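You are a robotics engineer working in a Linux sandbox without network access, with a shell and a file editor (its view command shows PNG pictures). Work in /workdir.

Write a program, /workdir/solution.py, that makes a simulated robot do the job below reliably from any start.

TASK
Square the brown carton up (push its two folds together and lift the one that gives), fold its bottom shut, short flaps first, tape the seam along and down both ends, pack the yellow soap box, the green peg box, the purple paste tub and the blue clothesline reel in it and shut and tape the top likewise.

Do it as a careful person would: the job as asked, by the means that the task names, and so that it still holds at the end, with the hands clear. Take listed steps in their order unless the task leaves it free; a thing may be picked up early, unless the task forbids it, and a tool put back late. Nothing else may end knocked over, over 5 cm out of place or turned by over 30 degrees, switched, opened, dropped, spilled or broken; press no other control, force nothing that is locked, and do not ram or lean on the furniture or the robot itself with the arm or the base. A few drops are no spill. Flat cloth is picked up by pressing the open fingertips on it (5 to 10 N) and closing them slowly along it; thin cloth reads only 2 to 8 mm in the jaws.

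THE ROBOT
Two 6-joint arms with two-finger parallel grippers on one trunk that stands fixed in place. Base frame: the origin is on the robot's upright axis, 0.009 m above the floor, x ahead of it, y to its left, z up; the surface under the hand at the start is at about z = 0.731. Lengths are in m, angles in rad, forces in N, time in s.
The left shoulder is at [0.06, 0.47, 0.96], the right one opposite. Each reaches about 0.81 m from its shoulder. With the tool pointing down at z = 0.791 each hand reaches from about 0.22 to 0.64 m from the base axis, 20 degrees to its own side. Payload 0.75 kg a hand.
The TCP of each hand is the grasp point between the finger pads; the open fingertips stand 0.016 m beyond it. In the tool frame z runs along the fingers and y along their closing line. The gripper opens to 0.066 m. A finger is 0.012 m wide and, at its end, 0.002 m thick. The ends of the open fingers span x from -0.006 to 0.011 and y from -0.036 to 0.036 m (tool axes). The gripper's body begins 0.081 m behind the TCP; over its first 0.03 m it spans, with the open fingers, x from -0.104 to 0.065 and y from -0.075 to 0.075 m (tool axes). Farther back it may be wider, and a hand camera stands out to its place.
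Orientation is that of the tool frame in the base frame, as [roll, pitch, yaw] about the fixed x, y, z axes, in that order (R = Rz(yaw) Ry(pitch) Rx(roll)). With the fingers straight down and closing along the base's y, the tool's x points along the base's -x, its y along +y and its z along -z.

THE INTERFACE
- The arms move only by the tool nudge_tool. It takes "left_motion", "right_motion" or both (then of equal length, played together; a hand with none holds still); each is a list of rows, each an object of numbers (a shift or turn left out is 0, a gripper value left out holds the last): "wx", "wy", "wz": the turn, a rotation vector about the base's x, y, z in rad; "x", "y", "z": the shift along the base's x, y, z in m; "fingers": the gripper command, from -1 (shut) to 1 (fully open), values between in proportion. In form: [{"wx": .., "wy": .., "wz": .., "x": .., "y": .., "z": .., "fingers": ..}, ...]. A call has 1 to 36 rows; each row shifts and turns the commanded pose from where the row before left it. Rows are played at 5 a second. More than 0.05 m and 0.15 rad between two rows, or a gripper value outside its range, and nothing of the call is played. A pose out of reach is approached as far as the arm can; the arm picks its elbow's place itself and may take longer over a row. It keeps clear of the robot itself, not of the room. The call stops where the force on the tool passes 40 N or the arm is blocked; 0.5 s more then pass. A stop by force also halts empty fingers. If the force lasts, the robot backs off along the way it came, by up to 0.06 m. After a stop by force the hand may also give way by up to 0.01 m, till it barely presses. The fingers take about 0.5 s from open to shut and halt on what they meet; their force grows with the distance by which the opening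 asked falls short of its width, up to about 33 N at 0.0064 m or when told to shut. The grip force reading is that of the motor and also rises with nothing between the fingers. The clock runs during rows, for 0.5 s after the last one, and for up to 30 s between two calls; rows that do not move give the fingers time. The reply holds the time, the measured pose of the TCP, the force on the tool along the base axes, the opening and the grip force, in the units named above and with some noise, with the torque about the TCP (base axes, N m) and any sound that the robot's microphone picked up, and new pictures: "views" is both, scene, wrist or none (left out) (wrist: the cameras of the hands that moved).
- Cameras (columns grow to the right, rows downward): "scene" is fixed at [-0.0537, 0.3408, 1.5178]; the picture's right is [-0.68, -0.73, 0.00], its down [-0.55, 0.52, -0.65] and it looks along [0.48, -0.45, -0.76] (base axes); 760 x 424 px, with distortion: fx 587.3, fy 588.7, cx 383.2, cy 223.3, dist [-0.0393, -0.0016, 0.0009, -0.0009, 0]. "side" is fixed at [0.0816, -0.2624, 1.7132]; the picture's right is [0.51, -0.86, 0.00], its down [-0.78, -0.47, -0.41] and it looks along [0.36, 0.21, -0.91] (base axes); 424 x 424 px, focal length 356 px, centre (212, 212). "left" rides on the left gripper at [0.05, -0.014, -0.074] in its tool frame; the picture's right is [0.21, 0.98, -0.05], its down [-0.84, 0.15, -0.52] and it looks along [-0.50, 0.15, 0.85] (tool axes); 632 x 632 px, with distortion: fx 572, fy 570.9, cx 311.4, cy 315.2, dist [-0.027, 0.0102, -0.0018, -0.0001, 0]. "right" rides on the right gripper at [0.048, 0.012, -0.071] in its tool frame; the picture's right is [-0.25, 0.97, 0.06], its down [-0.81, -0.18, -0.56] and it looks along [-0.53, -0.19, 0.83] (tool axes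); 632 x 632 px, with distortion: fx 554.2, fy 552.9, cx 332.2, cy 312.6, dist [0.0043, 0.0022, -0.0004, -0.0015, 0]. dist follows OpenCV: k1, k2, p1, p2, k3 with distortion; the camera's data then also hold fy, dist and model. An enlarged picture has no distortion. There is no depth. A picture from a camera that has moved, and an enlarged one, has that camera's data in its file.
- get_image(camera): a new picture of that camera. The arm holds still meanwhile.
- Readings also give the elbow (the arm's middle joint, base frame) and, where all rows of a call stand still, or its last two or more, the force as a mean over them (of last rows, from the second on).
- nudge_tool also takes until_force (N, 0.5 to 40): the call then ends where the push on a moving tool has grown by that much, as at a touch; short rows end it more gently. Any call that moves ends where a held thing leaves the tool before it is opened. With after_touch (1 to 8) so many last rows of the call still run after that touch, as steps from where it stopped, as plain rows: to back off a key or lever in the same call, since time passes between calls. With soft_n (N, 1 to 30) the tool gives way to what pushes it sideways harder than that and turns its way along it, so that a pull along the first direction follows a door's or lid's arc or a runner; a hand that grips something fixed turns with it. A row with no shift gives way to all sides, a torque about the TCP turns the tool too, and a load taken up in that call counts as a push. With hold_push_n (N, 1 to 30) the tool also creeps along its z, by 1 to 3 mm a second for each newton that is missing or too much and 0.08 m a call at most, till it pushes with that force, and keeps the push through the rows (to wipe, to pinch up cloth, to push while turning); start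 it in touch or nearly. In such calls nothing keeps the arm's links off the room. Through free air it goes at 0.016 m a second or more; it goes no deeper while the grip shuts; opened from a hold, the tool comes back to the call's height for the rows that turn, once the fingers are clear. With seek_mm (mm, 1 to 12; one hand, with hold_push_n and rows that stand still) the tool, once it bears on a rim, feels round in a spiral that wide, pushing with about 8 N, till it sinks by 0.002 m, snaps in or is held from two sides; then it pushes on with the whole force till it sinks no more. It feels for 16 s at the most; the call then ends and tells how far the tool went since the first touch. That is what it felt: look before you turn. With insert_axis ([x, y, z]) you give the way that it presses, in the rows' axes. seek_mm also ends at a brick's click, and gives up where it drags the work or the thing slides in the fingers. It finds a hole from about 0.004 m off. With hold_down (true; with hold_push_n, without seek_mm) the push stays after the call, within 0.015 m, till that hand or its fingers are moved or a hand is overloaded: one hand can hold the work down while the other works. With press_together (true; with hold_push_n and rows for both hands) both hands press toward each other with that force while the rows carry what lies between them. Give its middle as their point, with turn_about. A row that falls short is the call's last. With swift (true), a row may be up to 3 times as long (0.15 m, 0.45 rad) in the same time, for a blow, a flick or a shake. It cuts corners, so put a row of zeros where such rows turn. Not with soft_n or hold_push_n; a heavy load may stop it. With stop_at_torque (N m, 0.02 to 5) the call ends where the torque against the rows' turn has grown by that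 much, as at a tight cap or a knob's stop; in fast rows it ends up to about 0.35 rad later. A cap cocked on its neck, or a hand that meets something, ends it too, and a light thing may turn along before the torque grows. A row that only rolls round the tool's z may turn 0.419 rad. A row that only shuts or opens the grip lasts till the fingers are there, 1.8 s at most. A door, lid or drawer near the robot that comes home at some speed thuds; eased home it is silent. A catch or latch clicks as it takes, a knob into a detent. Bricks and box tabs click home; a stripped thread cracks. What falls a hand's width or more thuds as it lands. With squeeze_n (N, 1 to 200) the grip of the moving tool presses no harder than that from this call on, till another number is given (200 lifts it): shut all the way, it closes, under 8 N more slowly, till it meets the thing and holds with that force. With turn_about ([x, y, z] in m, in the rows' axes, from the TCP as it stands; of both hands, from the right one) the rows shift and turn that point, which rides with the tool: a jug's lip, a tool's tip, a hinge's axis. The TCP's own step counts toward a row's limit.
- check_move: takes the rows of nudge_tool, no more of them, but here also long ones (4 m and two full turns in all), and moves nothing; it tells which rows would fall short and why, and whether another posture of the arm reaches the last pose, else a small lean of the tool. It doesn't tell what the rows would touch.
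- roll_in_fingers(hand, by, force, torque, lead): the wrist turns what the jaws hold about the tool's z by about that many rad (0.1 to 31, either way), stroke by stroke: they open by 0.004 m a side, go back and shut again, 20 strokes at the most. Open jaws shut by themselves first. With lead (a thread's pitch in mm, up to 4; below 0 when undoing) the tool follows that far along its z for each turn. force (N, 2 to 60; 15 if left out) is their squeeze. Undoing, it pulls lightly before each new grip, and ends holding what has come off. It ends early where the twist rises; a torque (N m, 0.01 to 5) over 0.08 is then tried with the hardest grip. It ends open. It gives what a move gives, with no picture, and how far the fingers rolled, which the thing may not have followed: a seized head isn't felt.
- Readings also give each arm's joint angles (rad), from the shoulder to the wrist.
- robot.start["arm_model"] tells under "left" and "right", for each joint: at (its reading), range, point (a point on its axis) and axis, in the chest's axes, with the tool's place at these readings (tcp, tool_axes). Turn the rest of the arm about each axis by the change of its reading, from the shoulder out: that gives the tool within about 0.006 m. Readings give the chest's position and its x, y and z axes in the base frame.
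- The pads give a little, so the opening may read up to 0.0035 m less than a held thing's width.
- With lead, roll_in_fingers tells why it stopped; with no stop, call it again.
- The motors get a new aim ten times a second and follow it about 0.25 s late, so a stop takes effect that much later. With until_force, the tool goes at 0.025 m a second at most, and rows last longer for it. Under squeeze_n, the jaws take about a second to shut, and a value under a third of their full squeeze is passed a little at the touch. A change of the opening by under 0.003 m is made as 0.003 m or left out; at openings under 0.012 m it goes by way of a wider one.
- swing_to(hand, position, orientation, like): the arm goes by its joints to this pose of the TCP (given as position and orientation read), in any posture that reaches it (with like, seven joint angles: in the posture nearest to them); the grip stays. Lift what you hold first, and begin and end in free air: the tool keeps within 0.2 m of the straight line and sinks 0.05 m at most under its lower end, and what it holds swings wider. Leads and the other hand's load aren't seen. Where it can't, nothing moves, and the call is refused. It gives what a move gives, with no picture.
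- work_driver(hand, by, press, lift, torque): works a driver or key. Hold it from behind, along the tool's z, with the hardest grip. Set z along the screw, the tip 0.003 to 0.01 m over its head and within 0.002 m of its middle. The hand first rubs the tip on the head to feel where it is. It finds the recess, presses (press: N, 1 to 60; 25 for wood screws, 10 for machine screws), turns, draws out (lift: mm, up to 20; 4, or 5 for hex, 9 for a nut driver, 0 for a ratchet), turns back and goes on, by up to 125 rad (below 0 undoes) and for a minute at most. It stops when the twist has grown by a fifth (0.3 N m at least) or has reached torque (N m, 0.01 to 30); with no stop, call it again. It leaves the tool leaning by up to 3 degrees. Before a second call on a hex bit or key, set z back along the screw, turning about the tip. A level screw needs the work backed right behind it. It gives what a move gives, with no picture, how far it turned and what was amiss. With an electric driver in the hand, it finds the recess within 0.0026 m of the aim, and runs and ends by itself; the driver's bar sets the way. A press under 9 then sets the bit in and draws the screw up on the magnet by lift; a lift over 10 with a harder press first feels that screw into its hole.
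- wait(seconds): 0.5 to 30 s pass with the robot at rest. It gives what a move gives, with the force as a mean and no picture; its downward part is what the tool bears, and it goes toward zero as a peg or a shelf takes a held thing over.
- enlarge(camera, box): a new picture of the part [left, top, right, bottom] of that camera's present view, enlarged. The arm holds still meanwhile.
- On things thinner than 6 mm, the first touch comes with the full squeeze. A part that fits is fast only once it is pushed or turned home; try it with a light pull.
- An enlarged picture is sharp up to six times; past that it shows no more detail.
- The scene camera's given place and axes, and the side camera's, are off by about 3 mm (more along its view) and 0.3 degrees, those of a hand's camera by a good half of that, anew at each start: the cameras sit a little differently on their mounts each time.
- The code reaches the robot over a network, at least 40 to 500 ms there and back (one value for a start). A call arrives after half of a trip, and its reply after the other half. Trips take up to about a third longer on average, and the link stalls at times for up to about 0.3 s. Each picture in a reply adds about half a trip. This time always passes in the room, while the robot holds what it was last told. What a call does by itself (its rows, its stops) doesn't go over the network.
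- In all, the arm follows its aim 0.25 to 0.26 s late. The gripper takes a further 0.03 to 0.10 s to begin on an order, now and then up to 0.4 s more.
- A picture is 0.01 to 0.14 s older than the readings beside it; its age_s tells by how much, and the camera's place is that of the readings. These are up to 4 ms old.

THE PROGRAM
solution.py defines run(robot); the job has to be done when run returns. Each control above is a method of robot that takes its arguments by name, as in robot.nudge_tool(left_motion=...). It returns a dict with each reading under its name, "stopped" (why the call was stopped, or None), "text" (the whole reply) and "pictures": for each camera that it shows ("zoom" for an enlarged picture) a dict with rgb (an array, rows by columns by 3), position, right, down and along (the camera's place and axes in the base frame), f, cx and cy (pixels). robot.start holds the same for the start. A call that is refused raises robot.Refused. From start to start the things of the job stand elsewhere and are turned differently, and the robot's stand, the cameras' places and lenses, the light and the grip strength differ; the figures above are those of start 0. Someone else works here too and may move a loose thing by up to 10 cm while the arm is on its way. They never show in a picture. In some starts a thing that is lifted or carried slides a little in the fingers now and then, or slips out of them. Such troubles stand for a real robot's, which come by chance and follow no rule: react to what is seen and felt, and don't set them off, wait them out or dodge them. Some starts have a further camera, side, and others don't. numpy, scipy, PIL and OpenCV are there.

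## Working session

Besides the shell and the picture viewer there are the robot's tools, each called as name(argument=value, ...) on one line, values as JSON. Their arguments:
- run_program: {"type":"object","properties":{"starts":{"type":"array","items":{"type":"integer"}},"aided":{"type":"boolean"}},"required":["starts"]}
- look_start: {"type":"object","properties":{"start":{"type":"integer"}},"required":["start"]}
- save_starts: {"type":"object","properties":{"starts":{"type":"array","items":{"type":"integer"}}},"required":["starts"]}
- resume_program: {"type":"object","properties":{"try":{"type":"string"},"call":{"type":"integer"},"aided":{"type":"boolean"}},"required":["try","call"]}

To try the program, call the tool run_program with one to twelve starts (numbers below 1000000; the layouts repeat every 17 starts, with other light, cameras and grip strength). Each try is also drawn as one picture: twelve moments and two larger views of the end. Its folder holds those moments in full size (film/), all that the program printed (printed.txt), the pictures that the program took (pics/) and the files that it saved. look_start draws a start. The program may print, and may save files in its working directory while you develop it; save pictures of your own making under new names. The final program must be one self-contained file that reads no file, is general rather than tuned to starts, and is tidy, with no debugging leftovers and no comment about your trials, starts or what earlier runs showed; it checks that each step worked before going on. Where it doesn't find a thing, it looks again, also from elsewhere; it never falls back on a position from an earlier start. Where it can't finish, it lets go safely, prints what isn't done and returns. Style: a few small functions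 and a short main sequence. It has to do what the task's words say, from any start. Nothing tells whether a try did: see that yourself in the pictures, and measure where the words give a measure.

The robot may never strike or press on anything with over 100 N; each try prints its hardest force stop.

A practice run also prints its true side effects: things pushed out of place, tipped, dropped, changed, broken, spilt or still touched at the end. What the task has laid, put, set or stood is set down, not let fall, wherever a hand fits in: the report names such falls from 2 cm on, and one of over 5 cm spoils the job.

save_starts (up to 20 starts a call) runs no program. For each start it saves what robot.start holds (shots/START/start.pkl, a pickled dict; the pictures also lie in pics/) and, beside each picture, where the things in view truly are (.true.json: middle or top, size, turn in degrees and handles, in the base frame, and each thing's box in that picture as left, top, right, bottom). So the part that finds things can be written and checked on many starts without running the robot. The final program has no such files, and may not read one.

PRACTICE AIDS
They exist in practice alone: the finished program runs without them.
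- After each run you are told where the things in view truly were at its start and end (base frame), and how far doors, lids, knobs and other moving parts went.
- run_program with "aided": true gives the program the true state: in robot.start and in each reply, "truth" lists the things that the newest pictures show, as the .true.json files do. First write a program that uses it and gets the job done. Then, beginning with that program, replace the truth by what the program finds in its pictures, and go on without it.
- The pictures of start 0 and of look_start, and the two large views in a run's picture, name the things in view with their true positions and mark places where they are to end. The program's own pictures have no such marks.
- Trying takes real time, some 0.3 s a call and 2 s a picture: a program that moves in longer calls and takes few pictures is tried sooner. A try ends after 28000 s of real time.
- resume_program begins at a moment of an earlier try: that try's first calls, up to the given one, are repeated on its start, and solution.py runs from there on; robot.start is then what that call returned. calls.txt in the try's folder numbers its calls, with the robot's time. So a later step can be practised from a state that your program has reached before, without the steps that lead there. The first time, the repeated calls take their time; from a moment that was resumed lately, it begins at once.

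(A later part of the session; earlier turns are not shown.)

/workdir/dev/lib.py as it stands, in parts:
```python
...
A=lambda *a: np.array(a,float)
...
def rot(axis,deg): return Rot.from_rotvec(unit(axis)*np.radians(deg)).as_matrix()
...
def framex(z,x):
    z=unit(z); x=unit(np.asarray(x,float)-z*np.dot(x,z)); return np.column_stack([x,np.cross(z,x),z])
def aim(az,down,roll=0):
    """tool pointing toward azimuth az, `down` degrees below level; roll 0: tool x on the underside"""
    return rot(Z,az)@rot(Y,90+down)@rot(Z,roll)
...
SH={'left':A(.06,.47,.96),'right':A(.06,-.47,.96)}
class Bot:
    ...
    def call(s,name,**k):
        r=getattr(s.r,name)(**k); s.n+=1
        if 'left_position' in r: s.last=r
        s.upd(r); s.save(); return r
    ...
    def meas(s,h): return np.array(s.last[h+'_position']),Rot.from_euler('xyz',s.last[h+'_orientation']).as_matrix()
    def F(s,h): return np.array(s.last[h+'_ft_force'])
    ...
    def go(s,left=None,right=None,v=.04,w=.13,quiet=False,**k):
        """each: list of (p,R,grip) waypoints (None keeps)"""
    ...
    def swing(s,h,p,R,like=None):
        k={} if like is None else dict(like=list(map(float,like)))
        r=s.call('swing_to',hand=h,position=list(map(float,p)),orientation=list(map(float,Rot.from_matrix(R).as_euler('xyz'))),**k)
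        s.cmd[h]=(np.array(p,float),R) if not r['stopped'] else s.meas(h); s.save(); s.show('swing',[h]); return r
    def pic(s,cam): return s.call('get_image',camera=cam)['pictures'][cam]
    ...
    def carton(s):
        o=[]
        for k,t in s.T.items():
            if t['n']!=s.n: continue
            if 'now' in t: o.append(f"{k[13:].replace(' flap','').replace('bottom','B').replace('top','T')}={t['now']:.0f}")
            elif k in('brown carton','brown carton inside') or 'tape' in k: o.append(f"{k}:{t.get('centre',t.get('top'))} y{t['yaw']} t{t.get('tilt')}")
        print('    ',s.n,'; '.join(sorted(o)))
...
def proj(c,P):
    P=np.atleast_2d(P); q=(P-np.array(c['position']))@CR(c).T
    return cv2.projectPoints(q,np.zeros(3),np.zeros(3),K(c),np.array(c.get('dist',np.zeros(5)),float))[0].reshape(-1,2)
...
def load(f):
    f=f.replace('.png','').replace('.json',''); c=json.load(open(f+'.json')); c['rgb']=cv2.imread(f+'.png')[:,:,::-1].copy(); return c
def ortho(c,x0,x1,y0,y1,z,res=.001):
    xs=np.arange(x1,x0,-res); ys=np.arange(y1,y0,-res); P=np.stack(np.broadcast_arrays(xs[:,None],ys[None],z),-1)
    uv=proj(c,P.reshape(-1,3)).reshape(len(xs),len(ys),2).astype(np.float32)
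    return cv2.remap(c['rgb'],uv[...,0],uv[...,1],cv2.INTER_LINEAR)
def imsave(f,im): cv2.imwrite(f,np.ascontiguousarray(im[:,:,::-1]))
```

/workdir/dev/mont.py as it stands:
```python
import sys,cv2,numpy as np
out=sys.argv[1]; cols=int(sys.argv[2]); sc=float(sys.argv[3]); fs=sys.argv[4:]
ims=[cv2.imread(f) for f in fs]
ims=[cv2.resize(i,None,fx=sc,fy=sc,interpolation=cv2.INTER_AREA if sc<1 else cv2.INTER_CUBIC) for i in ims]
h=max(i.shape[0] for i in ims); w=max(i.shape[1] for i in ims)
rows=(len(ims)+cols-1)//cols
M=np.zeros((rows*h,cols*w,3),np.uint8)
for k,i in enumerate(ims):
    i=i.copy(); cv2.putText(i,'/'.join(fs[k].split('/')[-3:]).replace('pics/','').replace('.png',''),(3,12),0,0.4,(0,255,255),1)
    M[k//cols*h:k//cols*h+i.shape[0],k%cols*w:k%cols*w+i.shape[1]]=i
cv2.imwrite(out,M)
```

View /workdir/pics/a.png

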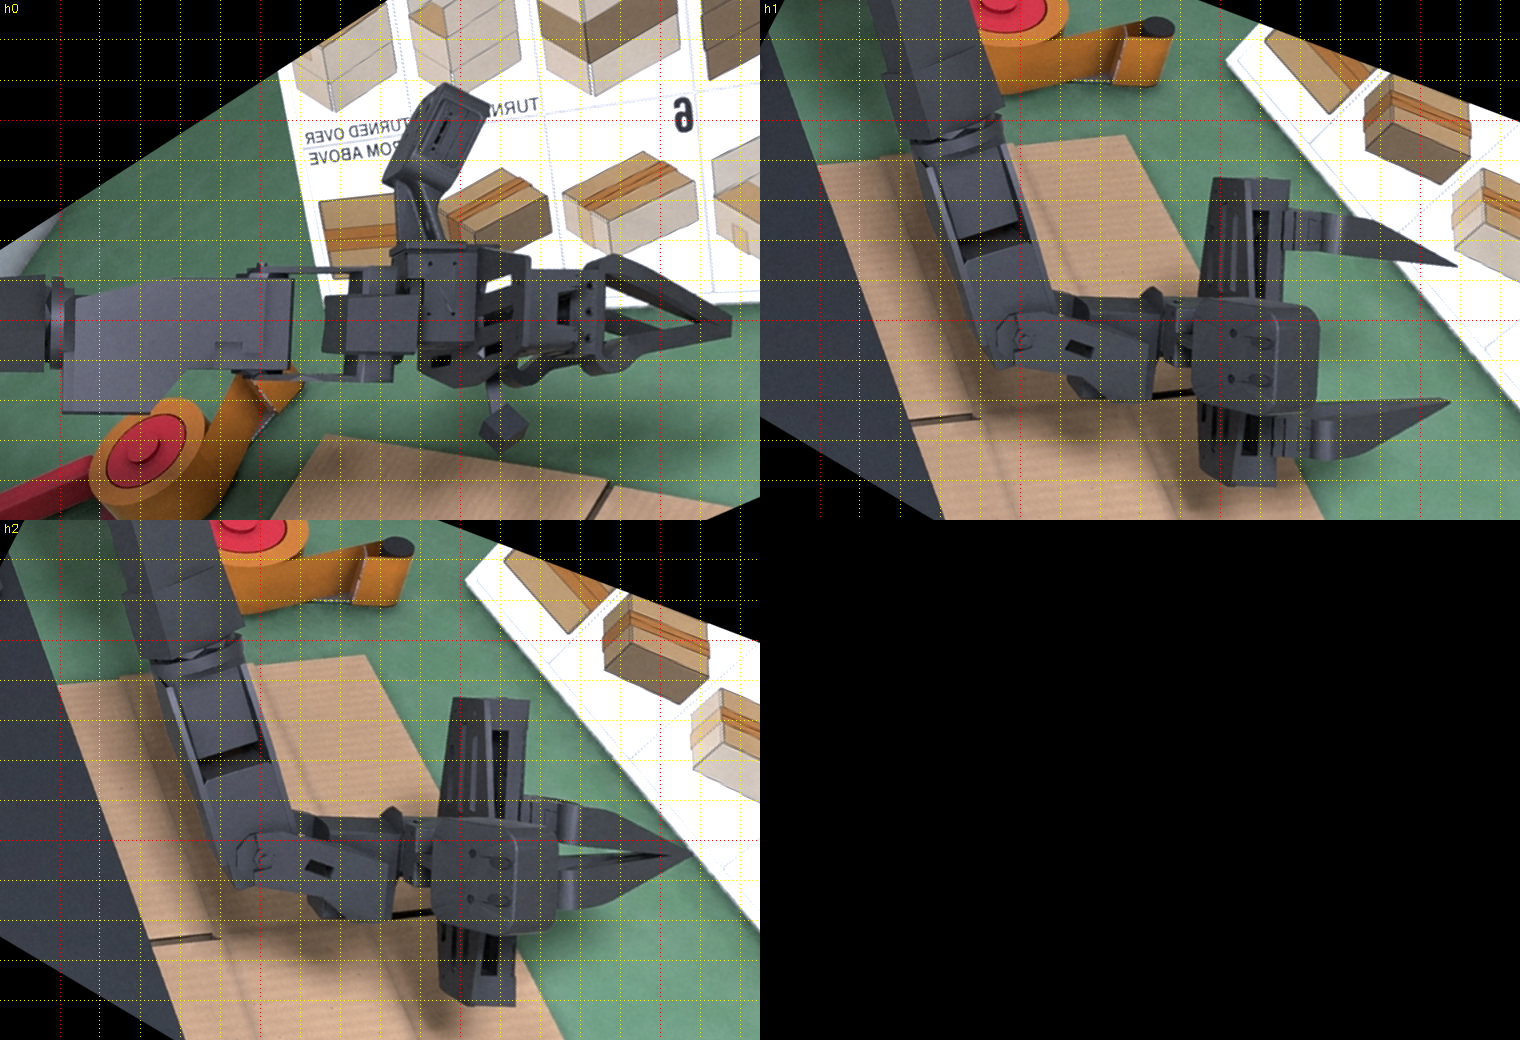

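```bash
cd /workdir
cat >> dev/lib.py <<'E'
LIM=np.array([[-3.054,3.054],[-1.815,1.2217],[.035,3.106],[-3.054,3.054],[-1.8326,2.199],[-3.054,3.054]])
SG={'left':A(-1,1,1,-1,1,-1),'right':np.ones(6)}
def Rz(a): c,s=np.cos(a),np.sin(a); return np.array([[c,-s,0],[s,c,0],[0,0,1.]])
def Ry(a): c,s=np.cos(a),np.sin(a); return np.array([[c,0,s],[0,1.,0],[-s,0,c]])
def fk(h,q):
    q=np.array(q,float); q=(np.delete(q,2) if len(q)==7 else q)*SG[h]
    e=SH[h]+Rz(q[0])@Ry(q[1]+.1966)@Z*.3058; F=Rz(q[0])@Ry(q[1]+q[2]); w=e+F@Z*.3; R=F@Rz(q[3])@Ry(q[4])@Rz(q[5])
    return w+R@Z*.1998,R,e,w
def ik(h,p,R,flip=False):
    d=p-R[:,2]*.1998-SH[h]; r=np.linalg.norm(d)
    if r>.6057: return None
    q1=np.arctan2(d[1],d[0]); th=np.arccos(d[2]/r)
    a=np.arccos((.3058**2+r*r-.09)/(2*.3058*r)); b=np.arccos((.09+r*r-.3058**2)/(.6*r))
    q2=th-a-.1966; q3=th+b-q2
    M=(Rz(q1)@Ry(q2+q3)).T@R; s=-1 if flip else 1
    return A(q1,q2,q3,np.arctan2(s*M[1,2],s*M[0,2]),s*np.arccos(np.clip(M[2,2],-1,1)),np.arctan2(s*M[2,1],-s*M[2,0]))*SG[h]
def like(q): return np.insert(q,2,0)
E
cat > solution.py <<'E'
import sys; sys.path.insert(0,'/workdir/dev')
from lib import *
def run(robot):
    b=Bot(robot)
    for h in SH: print(fk(h,b.last[h+'_joint angles'])[0],ik(h,*b.meas(h)))
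    c=b.T['brown carton']; zt=c['foot_top_z'][0]; az=c['yaw']+90; C=rot(Z,az); o=A(*c['centre'][:2],zt)
    P=lambda x,y,z: o+C@A(x,y,z)
    RL=aim(az-90,52,0); RR=aim(az+90,55,0)
    tip=lambda p,R: p-R[:,2]*.016
    b.go(left=(tip(P(0,.135,.08),RL),RL,1),right=(tip(P(0,-.31,.08),RR),RR,1))
    b.go(left=(tip(P(0,.135,.002),RL),RL),right=(tip(P(0,-.31,.002),RR),RR),v=.02,views='both'); b.carton()
    b.go(left=(tip(P(0,.12,.002),RL),RL),right=(tip(P(0,-.285,.004),RR),RR),v=.01,views='both'); b.carton()
    arc=lambda a,r=.16: P(0,-.12-r*np.cos(np.radians(a)),.004+r*np.sin(np.radians(a)))
    b.go(right=[(tip(arc(a),RR),RR) for a in range(0,21,2)],v=.01,views='both'); b.carton()
    b.go(right=[(tip(arc(a),RR),RR) for a in range(22,51,2)],v=.01,views='both'); b.carton()
E
```

```text
(no output)
```

run_program(starts=[3], aided=true)

```text
start 3: the program ran to its end; ended at 14 s after 5 calls; force stops 0; side effects: the hand isn't clear of parcel; picture: runs/005_start3/film.png
truly, at the start (base frame, m): brown carton middle [0.41, -0.124, 0.737], turned -92.0 degrees; yellow soap box middle [0.619, 0.153, 0.765], turned -93.0 degrees; brown carton inside top [0.365, -0.122, 0.823], turned -92.0 degrees; green peg box middle [0.537, 0.202, 0.767], turned -78.0 degrees; purple paste tub middle [0.446, 0.25, 0.766], turned -120.0 degrees; blue clothesline reel middle [0.455, 0.144, 0.764], turned -168.0 degrees; brown carton back wall middle [0.403, -0.294, 0.746], turned to 178.0 degrees (shut 90.0, open 0.0); brown carton back bottom flap middle [0.31, -0.29, 0.746], turned to 0.0 degrees (shut 90.0, open 0.0); brown carton front bottom flap middle [0.316, -0.12, 0.737], turned to 0.0 degrees (shut 90.0, open 0.0); brown carton left wall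 middle [0.411, -0.089, 0.744], turned to 2.0 degrees (shut 90.0, open 0.0); brown carton left bottom flap middle [0.321, -0.085, 0.744], turned to 0.0 degrees (shut 90.0, open 0.0); brown carton right wall middle [0.402, -0.329, 0.74], turned to 2.0 degrees (shut 90.0, open 0.0); brown carton right bottom flap middle [0.312, -0.325, 0.74], turned to -0.0 degrees (shut 90.0, open 0.0); brown carton back top flap middle [0.497, -0.297, 0.746], turned to 0.0 degrees (shut 90.0, open 0.0); brown carton front top flap middle [0.504, -0.128, 0.737], turned to 0.0 degrees (shut 90.0, open 0.0); brown carton left top flap middle [0.501, -0.092, 0.744], turned to 0.0 degrees (shut 90.0, open 0.0)
truly, at the end (base frame, m): brown carton middle [0.409, -0.123, 0.739], turned -92.0 degrees; yellow soap box middle [0.619, 0.153, 0.765], turned -93.0 degrees; brown carton inside top [0.364, -0.123, 0.826], turned -92.0 degrees; green peg box middle [0.537, 0.202, 0.767], turned -78.0 degrees; purple paste tub middle [0.446, 0.25, 0.766], turned -120.0 degrees; blue clothesline reel middle [0.455, 0.144, 0.764], turned -168.0 degrees; brown carton left wall middle [0.41, -0.088, 0.747], turned to 2.0 degrees (shut 90.0, open 0.0); brown carton left top flap middle [0.5, -0.091, 0.747], turned to 0.0 degrees (shut 90.0, open 0.0); brown carton left bottom flap middle [0.321, -0.084, 0.747], turned to 0.0 degrees (shut 90.0, open 0.0); brown carton right wall middle [0.401, -0.328, 0.738], turned to 2.0 degrees (shut 90.0, open 0.0); brown carton back wall middle [0.402, -0.293, 0.745], turned to 178.0 degrees (shut 90.0, open 0.0); brown carton front top flap middle [0.503, -0.126, 0.739], turned to 0.0 degrees (shut 90.0, open 0.0); brown carton right bottom flap middle [0.311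, -0.324, 0.738], turned to -0.0 degrees (shut 90.0, open 0.0); brown carton front bottom flap middle [0.315, -0.119, 0.739], turned to 0.0 degrees (shut 90.0, open 0.0); brown carton right top flap middle [0.491, -0.331, 0.738], turned to -0.0 degrees (shut 90.0, open 0.0); brown carton back bottom flap middle [0.309, -0.289, 0.745], turned to 0.0 degrees (shut 90.0, open 0.0)
truly, parts that move: brown carton back wall turns from 90 (shut) to 0 (open) degrees: 178 at the start, 178 to 178 on the way, 178 at the end; brown carton back bottom flap turns from 90 (shut) to 0 (open) degrees: 0 at the start, 0 to 0 on the way, 0 at the end; brown carton front bottom flap turns from 90 (shut) to 0 (open) degrees: 0 at the start, 0 to 0 on the way, 0 at the end; brown carton left wall turns from 90 (shut) to 0 (open) degrees: 2 at the start, 2 to 2 on the way, 2 at the end; brown carton left bottom flap turns from 90 (shut) to 0 (open) degrees: 0 at the start, 0 to 0 on the way, 0 at the end; brown carton right wall turns from 90 (shut) to 0 (open) degrees: 2 at the start, 2 to 2 on the way, 2 at the end; brown carton right bottom flap turns from 90 (shut) to 0 (open) degrees: -0 at the start, -0 to -0 on the way, -0 at the end; brown carton back top flap turns from 90 (shut) to 0 (open) degrees: 0 at the start, 0 to 0 on the way, 0 at the end
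[0.327  0.1322 0.9865] [0.9002 0.2757 1.4496 0.0015 1.44   0.8962]
[ 0.3686 -0.1949  1.0042] [0.7269 0.2062 1.4871 0.0004 1.4693 0.7211]
[1] t=3.5  l p [0.4102 0.0236 0.8261] e [-4.9  2.8 -1.5] r [ 0.6  2.  -0.6] F [-5.9  4.3  2.3] w 0.0659 0.0 
[1] t=3.5  r p [ 0.3938 -0.4391  0.8314] e [-5.1  3.9  3.3] r [0.9 1.4 0.3] F [-3.1  2.1  0.8] w 0.0659 0.0 
[2] t=5.0  l p [0.4141 0.0205 0.7619] e [-1.  -0.3 12.3] r [-0.6  1.5 -0.8] F [-11.1  13.4  18.7] w 0.0648 0.1 
[2] t=5.0  r p [ 0.398  -0.4395  0.7625] e [-0.9  3.5 12.4] r [ 1.2 -0.   1.6] F [-7.8  2.4 19.3] w 0.0651 0.0 
     2 back B=0; back wall=178; brown carton inside:[0.365, -0.122, 0.823] y-92.0 tNone; brown carton:[0.41, -0.124, 0.737] y-92.0 t0; front B=0; left B=0; left T=0; left wall=2; red tape gun:[0.49, -0.532, 0.767] y47.0 t9; right B=-0; right T=-0; right wall=2
[3] t=6.8  l p [0.4238 0.0129 0.7619] e [ 9.3  7.1 12.3] r [-0.8  1.1  0.3] F [-9.1 14.1 15.7] w 0.0651 0.2 
[3] t=6.8  r p [ 0.401  -0.4213  0.7589] e [ 1.3 -3.3  6.8] r [0.9 0.2 0.5] F [ 1.9 -0.7  2.5] w 0.0659 0.0 
     3 back T=0; back wall=178; brown carton inside:[0.367, -0.122, 0.825] y-93.0 tNone; brown carton:[0.411, -0.123, 0.738] y-93.0 t1; front B=0; left B=0; left T=0; left wall=2; red tape gun:[0.495, -0.525, 0.765] y41.0 t3; right B=-0; right T=-0; right wall=2
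[4] t=10.1  r p [ 0.3977 -0.4057  0.8066] e [-2.5 -2.3 -0.2] r [1.  1.6 0.4] F [ 3.3 -1.8 -2.9] w 0.0659 0.0 
     4 back B=0; back T=0; back wall=178; brown carton inside:[0.365, -0.123, 0.826] y-92.0 tNone; brown carton:[0.409, -0.123, 0.739] y-92.0 t1; left B=0; left T=0; left wall=2; red tape gun:[0.497, -0.526, 0.764] y41.0 t0; right B=-0; right T=-0; right wall=2
[5] t=14.0  r p [ 0.3962 -0.3573  0.8718] e [-5.7 -1.4 -2.9] r [0.8 2.2 0.4] F [-0.6  0.5 -4. ] w 0.0659 0.1 
     5 back B=0; back wall=178; brown carton inside:[0.364, -0.123, 0.826] y-92.0 tNone; brown carton:[0.409, -0.123, 0.739] y-92.0 t1; front B=0; front T=0; left B=0; left T=0; left wall=2; right B=-0; right T=-0; right wall=2
```

```bash
cd /workdir/runs/005_start3/pics; python3 /workdir/dev/mont.py /workdir/pics/a.png 3 0.7 003_scene.png 003_left.png 003_right.png
```

```text
(no output)
```

View /workdir/pics/a.png

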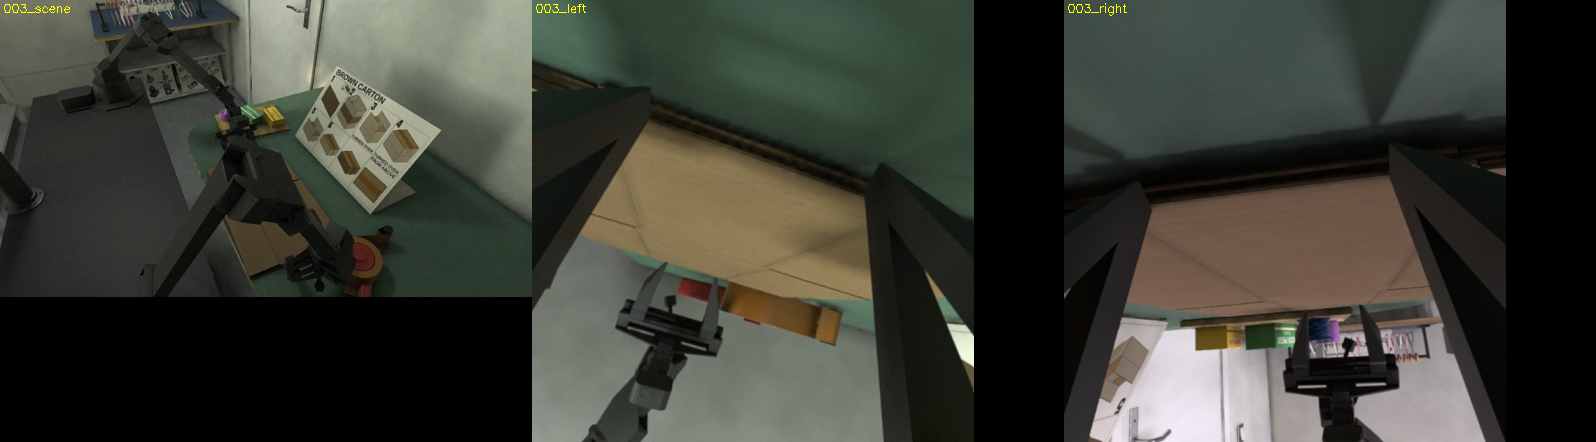

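```bash
cd /workdir && cat > solution.py <<'E'
import sys; sys.path.insert(0,'/workdir/dev')
from lib import *
def run(robot):
    b=Bot(robot)
    c=b.T['brown carton']; zt=c['foot_top_z'][0]; az=c['yaw']+90; C=rot(Z,az); o=A(*c['centre'][:2],zt)
    P=lambda x,y,z: o+C@A(x,y,z)
    RL=aim(az-90,62,90); RR=aim(az+90,64,-90)
    tip=lambda p,R: p-R[:,2]*.016
    def look(): b.pic('side'); b.carton()
    b.go(left=(tip(P(0,.135,.08),RL),RL,-1),right=(tip(P(0,-.305,.08),RR),RR,-1))
    b.go(left=(tip(P(0,.135,.0),RL),RL),right=(tip(P(0,-.305,.002),RR),RR),v=.02)
    b.go(left=(tip(P(0,.115,.0),RL),RL),right=(tip(P(0,-.278,.002),RR),RR),v=.01,views='both'); b.carton()
    arc=lambda a,r=.158: P(0,-.12-r*np.cos(np.radians(a)),.002+r*np.sin(np.radians(a)))
    b.go(right=[(tip(arc(a),RR),RR) for a in range(0,21,2)],v=.01); look()
    b.go(right=[(tip(arc(a),RR),RR) for a in range(22,41,2)],v=.01); look()
    b.go(right=[(tip(arc(a),RR),RR) for a in range(42,71,2)],v=.01,views='both'); look()
    b.go(right=[(tip(arc(a),RR),RR) for a in range(70,20,-5)],v=.02,views='scene'); look()
    b.call('wait',seconds=20); look()
E
```

```text
(no output)
```

run_program(starts=[16], aided=true)

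```text
start 16: the program ran to its end; ended at 43 s after 13 calls; force stops 0; side effects: parcel is still touched; parcel right is still touched; parcel back is still touched; parcel left is still touched; picture: runs/006_start16/film.png
truly, at the start (base frame, m): brown carton middle [0.337, -0.134, 0.742], turned -80.0 degrees; yellow soap box middle [0.538, 0.144, 0.768], turned -101.0 degrees; brown carton inside top [0.293, -0.142, 0.829], turned -80.0 degrees; green peg box middle [0.442, 0.187, 0.77], turned -80.0 degrees; purple paste tub middle [0.354, 0.124, 0.77], turned -10.0 degrees; blue clothesline reel middle [0.369, 0.229, 0.771], turned -109.0 degrees; brown carton left wall middle [0.331, -0.099, 0.749], turned to 2.0 degrees (shut 90.0, open 0.0); brown carton left bottom flap middle [0.242, -0.116, 0.749], turned to 0.0 degrees (shut 90.0, open 0.0); brown carton left top flap middle [0.419, -0.083, 0.749], turned to 0.0 degrees (shut 90.0, open 0.0); brown carton front bottom flap middle [0.245, -0.151, 0.742], turned to 0.0 degrees (shut 90.0, open 0.0); brown carton front top flap middle [0.429, -0.117, 0.742], turned to 0.0 degrees (shut 90.0, open 0.0); brown carton back wall middle [0.368, -0.301, 0.752], turned to 178.0 degrees (shut 90.0, open 0.0); brown carton back bottom flap middle [0.275, -0.318, 0.752], turned to 0.0 degrees (shut 90.0, open 0.0); brown carton back top flap middle [0.46, -0.284, 0.752], turned to 0.0 degrees (shut 90.0, open 0.0); goods board middle [0.436, 0.173, 0.746], turned 84.0 degrees; carton leaflet middle [0.716, -0.184, 0.873], turned -99.0 degrees
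truly, at the end (base frame, m): brown carton middle [0.338, -0.131, 0.742], turned -80.0 degrees; yellow soap box middle [0.538, 0.144, 0.768], turned -101.0 degrees; brown carton inside top [0.294, -0.139, 0.829], turned -80.0 degrees; green peg box middle [0.442, 0.187, 0.77], turned -80.0 degrees; purple paste tub middle [0.354, 0.124, 0.77], turned -10.0 degrees; blue clothesline reel middle [0.369, 0.229, 0.771], turned -109.0 degrees; brown carton left wall middle [0.33, -0.086, 0.784], turned to 26.7 degrees (shut 90.0, open 0.0); brown carton right wall middle [0.373, -0.324, 0.781], turned to 26.7 degrees (shut 90.0, open 0.0); brown carton left top flap middle [0.418, -0.07, 0.784], turned to 0.0 degrees (shut 90.0, open 0.0); brown carton left bottom flap middle [0.241, -0.103, 0.784], turned to 0.0 degrees (shut 90.0, open 0.0); brown carton back wall middle [0.365, -0.28, 0.823], turned to 153.3 degrees (shut 90.0, open 0.0); brown carton right bottom flap middle [0.285, -0.34, 0.781], turned to -0.0 degrees (shut 90.0, open 0.0); brown carton right top flap middle [0.462, -0.308, 0.781], turned to -0.0 degrees (shut 90.0, open 0.0); red tape gun middle [0.418, -0.522, 0.77], turned -2.0 degrees; brown carton front top flap middle [0.43, -0.114, 0.743], turned to 0.1 degrees (shut 90.0, open 0.0); brown carton back bottom flap middle [0.273, -0.297, 0.823], turned to 0.0 degrees (shut 90.0, open 0.0)
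truly, parts that move: brown carton left wall turns from 90 (shut) to 0 (open) degrees: 2 at the start, 2 to 67.5 on the way, 26.7 at the end; brown carton left bottom flap turns from 90 (shut) to 0 (open) degrees: 0 at the start, 0 to 0 on the way, 0 at the end; brown carton left top flap turns from 90 (shut) to 0 (open) degrees: 0 at the start, 0 to 0 on the way, 0 at the end; brown carton front bottom flap turns from 90 (shut) to 0 (open) degrees: 0 at the start, 0 to 0 on the way, 0 at the end; brown carton front top flap turns from 90 (shut) to 0 (open) degrees: 0 at the start, 0 to 0.1 on the way, 0.1 at the end; brown carton back wall turns from 90 (shut) to 0 (open) degrees: 178 at the start, 112.5 to 178 on the way, 153.3 at the end; brown carton back bottom flap turns from 90 (shut) to 0 (open) degrees: 0 at the start, 0 to 0 on the way, 0 at the end; brown carton back top flap turns from 90 (shut) to 0 (open) degrees: 0 at the start, 0 to 0 on the way, 0 at the end
 0.0 25.9 
[1] t=5.2  r p [ 0.3909 -0.4398  0.8447] e [-0.3  1.5  9.3] r [-1.5  0.4  1.3] F [1.1 0.3 2.3] w 0.0 26.1 
[2] t=6.8  l p [0.3083 0.0073 0.7592] e [-4.   1.   4.1] r [ 1.3  1.3 -0.6] F [-0.2 -0.9  1.9] w 0.0 25.8 
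[2] t=6.8  r p [ 0.3924 -0.437   0.7725] e [ 1.2  4.3 15.1] r [-0.9  0.1  0.9] F [-4.6  0.7 18.1] w 0.0 25.6 
[3] t=8.2  l p [ 0.3153 -0.003   0.7557] e [-0.4 10.3  0.6] r [ 2.1  1.6 -0.3] F [-6.1 11.8  8.6] w 0.0 25.8 
[3] t=8.2  r p [ 0.3875 -0.4208  0.7637] e [ 1.  -6.1  6.3] r [-1.7  0.4  0.3] F [ 3.4 -4.9  0.8] w 0.0 25.7 
     3 back B=0; back T=0; back wall=178; brown carton inside:[0.293, -0.138, 0.829] y-80.0 tNone; brown carton:[0.337, -0.13, 0.742] y-80.0 t0; front B=0; front T=0; left B=0; left T=0; left wall=2; red tape gun:[0.418, -0.522, 0.77] y-2.0 t0; right wall=2
[4] t=11.4  r p [ 0.3861 -0.4179  0.8133] e [  1.3 -12.6   1.9] r [-1.7  1.1 -1.1] F [ 4.  -7.3 -3.3] w 0.0 25.6 
     5 back B=0; back T=0; back wall=178; brown carton inside:[0.291, -0.127, 0.843] y-80.0 tNone; brown carton:[0.337, -0.129, 0.757] y-80.0 t7; front B=0; front T=0; left B=0; left T=0; left wall=2; red tape gun:[0.418, -0.522, 0.77] y-2.0 t0; right wall=2
[6] t=14.5  r p [ 0.3787 -0.3897  0.8589] e [ -1.4 -11.4  -0. ] r [-1.8  1.6 -0.8] F [ 1.3 -6.6 -0.5] w 0.0 25.8 
     7 back B=0; back T=0; back wall=143; brown carton inside:[0.293, -0.139, 0.829] y-80.0 tNone; brown carton:[0.336, -0.131, 0.743] y-80.0 t0; front B=0; front T=0; left B=0; left T=0; left wall=37; red tape gun:[0.418, -0.522, 0.77] y-2.0 t0; right wall=37
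[8] t=18.5  r p [ 0.3705 -0.3237  0.9124] e [  2.1 -11.4   6.5] r [-1.7  1.1 -0.9] F [-1.  -7.4  6.8] w 0.0 25.5 
     9 back B=0; back T=0; back wall=112; brown carton:[0.338, -0.132, 0.743] y-80.0 t0; front B=0; front T=0; left B=0; left T=0; left wall=68; right B=-0; right T=-0; right wall=68
[10] t=21.7  r p [ 0.3857 -0.4041  0.8339] e [ 1.8 -4.   9.7] r [-1.7  0.5 -0.1] F [ 1.5 -2.7  3.2] w 0.0 26.0 
     11 back B=0; back wall=153; brown carton inside:[0.294, -0.139, 0.829] y-80.0 tNone; brown carton:[0.338, -0.131, 0.742] y-80.0 t0; front T=0; left B=0; left T=0; left wall=27; red tape gun:[0.418, -0.522, 0.77] y-2.0 t0; right B=-0; right T=-0; right wall=27
     13 back B=0; back wall=153; brown carton inside:[0.294, -0.139, 0.829] y-80.0 tNone; brown carton:[0.338, -0.131, 0.742] y-80.0 t0; front T=0; left B=0; left T=0; left wall=27; red tape gun:[0.418, -0.522, 0.77] y-2.0 t0; right B=-0; right T=-0; right wall=27
```

```bash
cd /workdir && cat > solution.py <<'E'
import sys; sys.path.insert(0,'/workdir/dev')
from lib import *
def run(robot):
    b=Bot(robot,'/workdir/runs/006_start16/st/9.pkl')
    c=b.T['brown carton']; zt=.741; az=10; C=rot(Z,az); o=A(.337,-.134,zt)
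    P=lambda x,y,z: o+C@A(x,y,z)
    RL=aim(az-90,62,90); RR=aim(az+90,64,-90)
    tip=lambda p,R: p-R[:,2]*.016
    def look(): b.pic('side'); b.carton()
    arc=lambda a,r=.158: P(0,-.12-r*np.cos(np.radians(a)),.002+r*np.sin(np.radians(a)))
    b.go(right=[(tip(arc(a,.19),RR),RR) for a in range(70,20,-5)],v=.02); look()
    b.go(right=[(tip(arc(a,.19),RR),RR) for a in (10,3)],v=.02)
    b.go(right=[(tip(arc(a),RR),RR) for a in range(3,61,4)],v=.01)
    RL=aim(az-60,45,60)
    b.go(left=(tip(P(0,.115,.0),RL),RL))
    b.go(right=[(tip(arc(a,.15),RR),RR) for a in range(64,101,4)],v=.01,views='scene'); look()
    b.go(right=[(tip(arc(a,.2),RR),RR) for a in range(80,20,-5)],v=.02); look()
E
```

```text
(no output)
```

resume_program(try="006_start16", call=9, aided=true)

```text
start 16: the program ran to its end; ended at 42 s after 9 calls; force stops 0; side effects: the hand isn't clear of parcel; picture: runs/007_start16/film.png
truly, at the start (base frame, m): brown carton middle [0.337, -0.134, 0.742], turned -80.0 degrees; yellow soap box middle [0.538, 0.144, 0.768], turned -101.0 degrees; brown carton inside top [0.293, -0.142, 0.829], turned -80.0 degrees; green peg box middle [0.442, 0.187, 0.77], turned -80.0 degrees; purple paste tub middle [0.354, 0.124, 0.77], turned -10.0 degrees; blue clothesline reel middle [0.369, 0.229, 0.771], turned -109.0 degrees; brown carton left wall middle [0.331, -0.099, 0.749], turned to 2.0 degrees (shut 90.0, open 0.0); brown carton left bottom flap middle [0.242, -0.116, 0.749], turned to 0.0 degrees (shut 90.0, open 0.0); brown carton left top flap middle [0.419, -0.083, 0.749], turned to 0.0 degrees (shut 90.0, open 0.0); brown carton front bottom flap middle [0.245, -0.151, 0.742], turned to 0.0 degrees (shut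 90.0, open 0.0); brown carton front top flap middle [0.429, -0.117, 0.742], turned to 0.0 degrees (shut 90.0, open 0.0); brown carton back wall middle [0.368, -0.301, 0.752], turned to 178.0 degrees (shut 90.0, open 0.0); brown carton back bottom flap middle [0.275, -0.318, 0.752], turned to 0.0 degrees (shut 90.0, open 0.0); brown carton back top flap middle [0.46, -0.284, 0.752], turned to 0.0 degrees (shut 90.0, open 0.0); goods board middle [0.436, 0.173, 0.746], turned 84.0 degrees; carton leaflet middle [0.716, -0.184, 0.873], turned -99.0 degrees
truly, at the end (base frame, m): brown carton middle [0.34, -0.141, 0.742], turned -81.0 degrees; yellow soap box middle [0.538, 0.144, 0.768], turned -101.0 degrees; brown carton inside top [0.296, -0.148, 0.829], turned -81.0 degrees; green peg box middle [0.442, 0.187, 0.77], turned -80.0 degrees; purple paste tub middle [0.354, 0.124, 0.77], turned -10.0 degrees; blue clothesline reel middle [0.369, 0.229, 0.771], turned -109.0 degrees; brown carton left wall middle [0.334, -0.098, 0.783], turned to 25.7 degrees (shut 90.0, open 0.0); red tape gun middle [0.418, -0.522, 0.77], turned -2.0 degrees; brown carton left bottom flap middle [0.245, -0.112, 0.782], turned to 1.3 degrees (shut 90.0, open 0.0); brown carton left top flap middle [0.423, -0.084, 0.783], turned to -0.0 degrees (shut 90.0, open 0.0); brown carton right wall middle [0.37, -0.337, 0.78], turned to 25.7 degrees (shut 90.0, open 0.0); brown carton front bottom flap middle [0.248, -0.155, 0.742], turned to 0.0 degrees (shut 90.0, open 0.0); brown carton front top flap middle [0.433, -0.127, 0.742], turned to -0.0 degrees (shut 90.0, open 0.0); brown carton right top flap middle [0.459, -0.323, 0.779], turned to -0.1 degrees (shut 90.0, open 0.0); brown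 carton back wall middle [0.363, -0.293, 0.82], turned to 154.3 degrees (shut 90.0, open 0.0); brown carton right bottom flap middle [0.281, -0.35, 0.779], turned to -0.1 degrees (shut 90.0, open 0.0)
truly, parts that move: brown carton left wall turns from 90 (shut) to 0 (open) degrees: 2 at the start, 2 to 90.5 on the way, 25.7 at the end; brown carton left bottom flap turns from 90 (shut) to 0 (open) degrees: 0 at the start, 0 to 4.9 on the way, 1.3 at the end; brown carton left top flap turns from 90 (shut) to 0 (open) degrees: 0 at the start, 0 to 0 on the way, -0 at the end; brown carton front bottom flap turns from 90 (shut) to 0 (open) degrees: 0 at the start, 0 to 0 on the way, 0 at the end; brown carton front top flap turns from 90 (shut) to 0 (open) degrees: 0 at the start, 0 to 0.1 on the way, -0 at the end; brown carton back wall turns from 90 (shut) to 0 (open) degrees: 178 at the start, 89.6 to 178 on the way, 154.3 at the end; brown carton back bottom flap turns from 90 (shut) to 0 (open) degrees: 0 at the start, 0 to 0.1 on the way, 0.1 at the end; brown carton back top flap turns from 90 (shut) to 0 (open) degrees: 0 at the start, 0 to 0.1 on the way, 0.1 at the end
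[10] t=21.9  r p [ 0.3888 -0.4266  0.8464] e [-0.2  2.1  8.7] r [-1.4  0.9  0.6] F [0.5 0.7 2. ] w 0.0 25.3 
     11 back B=0; back T=0; back wall=167; brown carton inside:[0.294, -0.141, 0.829] y-80.0 tNone; brown carton:[0.337, -0.133, 0.742] y-80.0 t0; front B=-0; front T=0; left B=-0; left T=-0; left wall=13; red tape gun:[0.418, -0.522, 0.77] y-2.0 t0
[12] t=24.0  r p [ 0.3907 -0.4441  0.7751] e [-1.3  1.8  7.8] r [-1.3  1.   0.6] F [-0.8  0.1  1.4] w 0.0 25.6 
[13] t=31.1  r p [ 0.3698 -0.3447  0.8917] e [-3.4 -5.5 -1.1] r [-1.6  2.3 -0. ] F [ 1.1 -2.5 -3.2] w 0.0 26.0 
[14] t=33.2  l p [ 0.3152 -0.0119  0.7559] e [5.4 0.2 3.6] r [ 10.1  -1.8 -20.9] F [ 1.8 -0.8  1. ] w 0.0 25.9 
    TXT ['left hand out of reach, approached as far as the arm can: row 6 (row 6: joint 6 at its end (1 is at the shoulder); short by 0.003 m and 0.14 rad)']
[15] t=37.3  r p [ 0.3612 -0.2708  0.9071] e [  6.7 -37.4   2. ] r [-2.1  1.1 -0.6] F [-2.6 -7.9 -0.3] w 0.0 26.1 
    TXT ['right hand out of reach, approached as far as the arm can: row 17 (row 17: joint 6 at its end (1 is at the shoulder); short by 0.007 m and 0.017 rad)']
     16 back B=0; back T=0; back wall=90; brown carton inside:[0.298, -0.149, 0.832] y-81.0 tNone; brown carton:[0.342, -0.142, 0.745] y-81.0 t0; front B=-0; front T=0; left B=5; left T=-0; left wall=90; right B=-0; right T=-0
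[17] t=41.4  r p [ 0.3941 -0.4589  0.8512] e [  3.6 -21.3   9.3] r [-0.6  0.7  0.8] F [1.1 1.  2.5] w 0.0 25.5 
     18 back B=0; back T=0; back wall=154; brown carton inside:[0.296, -0.148, 0.829] y-81.0 tNone; brown carton:[0.34, -0.141, 0.742] y-81.0 t0; front B=0; front T=-0; left B=1; left T=-0; left wall=26; red tape gun:[0.418, -0.522, 0.77] y-2.0 t0
```

```bash
cd /workdir
cat > solution.py <<'E'
import sys; sys.path.insert(0,'/workdir/dev')
from lib import *
def run(robot):
    b=Bot(robot)
    zt=.741; G=rot(Z,-2); h=A(.418,-.522,.77)-G@A(.093,.0165,0)
    def look(): b.pic('side'); b.carton()
    g=A(.035,0,0); Rg=rot(Y,-10)@aim(0,90)
    b.go(left=(A(.38,.4,1.0),aim(0,90)),right=(h+G@g+Z*.08,G@Rg))
    b.go(right=(h+G@g+Z*-.004,G@Rg),v=.02,views='wrist')
    b.go(right=[(None,None,-1),(None,),(None,)])
    b.go(right=[(h+G@g+Z*.1,G@Rg),(None,),(None,),(None,)],v=.02,views='wrist'); b.carton()
    ROLLER=A(.2345,-.0335,0)
    def pose(p,az,el):
        t=rot(Z,az)@X; gx=-t*np.cos(np.radians(el))-Z*np.sin(np.radians(el)); gz=np.cross(Z,t); G=framex(gz,gx)
        return p+G@(g-ROLLER),G@Rg
    p0=A(.44,-.30,zt+.012+.0125); az=115; t=rot(Z,az)@X
    for el in (45,):
        for f in (0,1): print(ik('right',*pose(p0+Z*.04,az,el),f),ik('right',*pose(p0+t*.2,az,130),f))
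    b.go(right=(A(.38,-.4,.95),))
    b.swing('right',*pose(p0+Z*.04,az,45),like(ik('right',*pose(p0+Z*.04,az,45))))
    sc=robot.start['pictures']['scene']
    def zoom(p):
        u=proj(sc,p)[0]; b.zoom('scene',[u[0]-110,max(0,u[1]-80),u[0]+110,max(0,u[1]-80)+123]); b.carton()
    zoom(p0)
    b.go(right=pose(p0-Z*.01,az,45),v=.01); zoom(p0)
    b.go(right=pose(p0-Z*.01+t*.1,az,45),v=.01); zoom(p0+t*.05)
    print(b.last['truth'])
E
```

```text
(no output)
```

run_program(starts=[16], aided=true)

```text
start 16: the program crashed; ended at 11 s after 6 calls; force stops 0; side effects: parcel gun is still touched; picture: runs/008_start16/film.png
truly, at the start (base frame, m): brown carton middle [0.337, -0.134, 0.742], turned -80.0 degrees; yellow soap box middle [0.538, 0.144, 0.768], turned -101.0 degrees; brown carton inside top [0.293, -0.142, 0.829], turned -80.0 degrees; green peg box middle [0.442, 0.187, 0.77], turned -80.0 degrees; purple paste tub middle [0.354, 0.124, 0.77], turned -10.0 degrees; blue clothesline reel middle [0.369, 0.229, 0.771], turned -109.0 degrees; brown carton left wall middle [0.331, -0.099, 0.749], turned to 2.0 degrees (shut 90.0, open 0.0); brown carton left bottom flap middle [0.242, -0.116, 0.749], turned to 0.0 degrees (shut 90.0, open 0.0); brown carton left top flap middle [0.419, -0.083, 0.749], turned to 0.0 degrees (shut 90.0, open 0.0); brown carton front bottom flap middle [0.245, -0.151, 0.742], turned to 0.0 degrees (shut 90.0, open 0.0); brown carton front top flap middle [0.429, -0.117, 0.742], turned to 0.0 degrees (shut 90.0, open 0.0); brown carton back wall middle [0.368, -0.301, 0.752], turned to 178.0 degrees (shut 90.0, open 0.0); brown carton back bottom flap middle [0.275, -0.318, 0.752], turned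 to 0.0 degrees (shut 90.0, open 0.0); brown carton back top flap middle [0.46, -0.284, 0.752], turned to 0.0 degrees (shut 90.0, open 0.0); goods board middle [0.436, 0.173, 0.746], turned 84.0 degrees; carton leaflet middle [0.716, -0.184, 0.873], turned -99.0 degrees
truly, at the end (base frame, m): brown carton middle [0.337, -0.134, 0.742], turned -80.0 degrees; yellow soap box middle [0.538, 0.144, 0.768], turned -101.0 degrees; brown carton inside top [0.293, -0.142, 0.829], turned -80.0 degrees; green peg box middle [0.442, 0.187, 0.77], turned -80.0 degrees; purple paste tub middle [0.354, 0.124, 0.77], turned -10.0 degrees; blue clothesline reel middle [0.369, 0.229, 0.771], turned -109.0 degrees; red tape gun middle [0.42, -0.386, 0.907], turned -3.0 degrees; brown carton back wall middle [0.368, -0.301, 0.752], turned to 178.0 degrees (shut 90.0, open 0.0); brown carton back bottom flap middle [0.275, -0.318, 0.752], turned to 0.0 degrees (shut 90.0, open 0.0); brown carton back top flap middle [0.46, -0.284, 0.752], turned to 0.0 degrees (shut 90.0, open 0.0); goods board middle [0.436, 0.173, 0.746], turned 84.0 degrees; brown carton front bottom flap middle [0.245, -0.151, 0.742], turned to 0.0 degrees (shut 90.0, open 0.0); brown carton front top flap middle [0.429, -0.117, 0.742], turned to 0.0 degrees (shut 90.0, open 0.0); brown carton left wall middle [0.331, -0.099, 0.749], turned to 2.0 degrees (shut 90.0, open 0.0); brown carton left bottom flap middle [0.242, -0.116, 0.749], turned to 0.0 degrees (shut 90.0, open 0.0); brown carton left top flap middle [0.419, -0.083, 0.749], turned to 0.0 degrees (shut 90.0, open 0.0)
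truly, parts that move: brown carton left wall turns from 90 (shut) to 0 (open) degrees: 2 at the start, 2 to 2 on the way, 2 at the end; brown carton left bottom flap turns from 90 (shut) to 0 (open) degrees: 0 at the start, 0 to 0 on the way, 0 at the end; brown carton left top flap turns from 90 (shut) to 0 (open) degrees: 0 at the start, 0 to 0 on the way, 0 at the end; brown carton front bottom flap turns from 90 (shut) to 0 (open) degrees: 0 at the start, 0 to 0 on the way, 0 at the end; brown carton front top flap turns from 90 (shut) to 0 (open) degrees: 0 at the start, 0 to 0 on the way, 0 at the end; brown carton back wall turns from 90 (shut) to 0 (open) degrees: 178 at the start, 178 to 178 on the way, 178 at the end; brown carton back bottom flap turns from 90 (shut) to 0 (open) degrees: 0 at the start, 0 to 0 on the way, 0 at the end; brown carton back top flap turns from 90 (shut) to 0 (open) degrees: 0 at the start, 0 to 0 on the way, 0 at the end
[1] t=3.0  l p [0.3805 0.3988 1.0032] e [ 0.5 -1.2  3.2] r [-0.4  0.3  0.1] F [ 3.7 -1.1  1.2] w 0.0661 0.0 
[1] t=3.0  r p [ 0.3586 -0.5345  0.8588] e [-0.9  2.   8.8] r [ 1.  -0.5  0.3] F [0.2 0.7 2.3] w 0.0661 0.1 
[2] t=4.8  r p [ 0.3602 -0.5348  0.7757] e [0.7 1.7 9.7] r [ 1.  -0.7  0.3] F [ 1.8 -0.3  2.8] w 0.0661 0.1 
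[3] t=6.6  r p [ 0.36   -0.5342  0.775 ] e [0.5 2.3 9. ] r [ 1.1 -0.7  0.7] F [0.2 0.5 3.8] w 0.0217 33.1 
[4] t=9.1  r p [ 0.35   -0.5316  0.8659] e [-9.5  4.9 -4.1] r [1.9 1.9 0.6] F [ 0.   0.3 -7.5] w 0.0217 33.0 
     4 back B=0; back T=0; back wall=178; brown carton inside:[0.293, -0.142, 0.829] y-80.0 tNone; brown carton:[0.337, -0.134, 0.742] y-80.0 t0; front B=0; front T=0; left B=0; left wall=2; red tape gun:[0.402, -0.518, 0.836] y-3.0 t27
[ 0.9891  0.1333  2.4504 -2.3313  1.0313 -1.1898] [0.5149 0.3696 2.5838 3.1058 1.2493 0.7124]
[ 0.9891  0.1333  2.4504  0.8102 -1.0313  1.9518] [ 0.5149  0.3696  2.5838 -0.0358 -1.2493 -2.4292]
[5] t=10.7  r p [ 0.3726 -0.4012  0.9443] e [-7.4 -1.2 -5.7] r [0.7 2.1 0.4] F [-0.1  0.4 -8.4] w 0.0217 33.5 
Traceback (most recent call last):
  File "solution.py", line 20, in run
    b.swing('right',*pose(p0+Z*.04,az,45),like(ik('right',*pose(p0+Z*.04,az,45))))
    ~~~~~~~^^^^^^^^^^^^^^^^^^^^^^^^^^^^^^^^^^^^^^^^^^^^^^^^^^^^^^^^^^^^^^^^^^^^^^^
  File "/workdir/dev/lib.py", line 72, in swing
    r=s.call('swing_to',hand=h,position=list(map(float,p)),orientation=list(map(float,Rot.from_matrix(R).as_euler('xyz'))),**k)
  File "/workdir/dev/lib.py", line 27, in call
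    r=getattr(s.r,name)(**k); s.n+=1
Refused: it found no way there; nothing moved
```

```bash
cd /workdir && cat > /tmp/a.py <<'E'
import sys,glob; sys.path.insert(0,'/workdir/dev')
from lib import *
ims=[]
for i in range(17):
    T={}
    for f in glob.glob(f'shots/{i}/pics/*.true.json'):
        for t in json.load(open(f))['things']: T[t['name']]=t
    z=T['brown carton']['foot_top_z'][0]
    a=ortho(load(f'shots/{i}/pics/000_side'),0,.85,-.85,.45,z+.01,.003)
    a=np.clip(a*(90/np.median(a[a>0])),0,255).astype(np.uint8)
    for k in range(0,9): a[min(283,int((.85-k*.1)/.003)),::5]=(255,255,0)
    for k in range(-8,5): a[::5,int((.45-k*.1)/.003)]=(255,255,0) if k else (255,0,0)
    cv2.circle(a,(int(.92/.003),int(.79/.003)),4,(255,0,0),-1)
    cv2.putText(a,str(i),(5,20),0,.7,(255,0,255),2); ims.append(a)
ims+= [ims[0]*0]*3
imsave('pics/a.png',np.vstack([np.hstack(ims[k:k+4]) for k in range(0,20,4)]))
E
python3 /tmp/a.py
```

```text
(no output)
```

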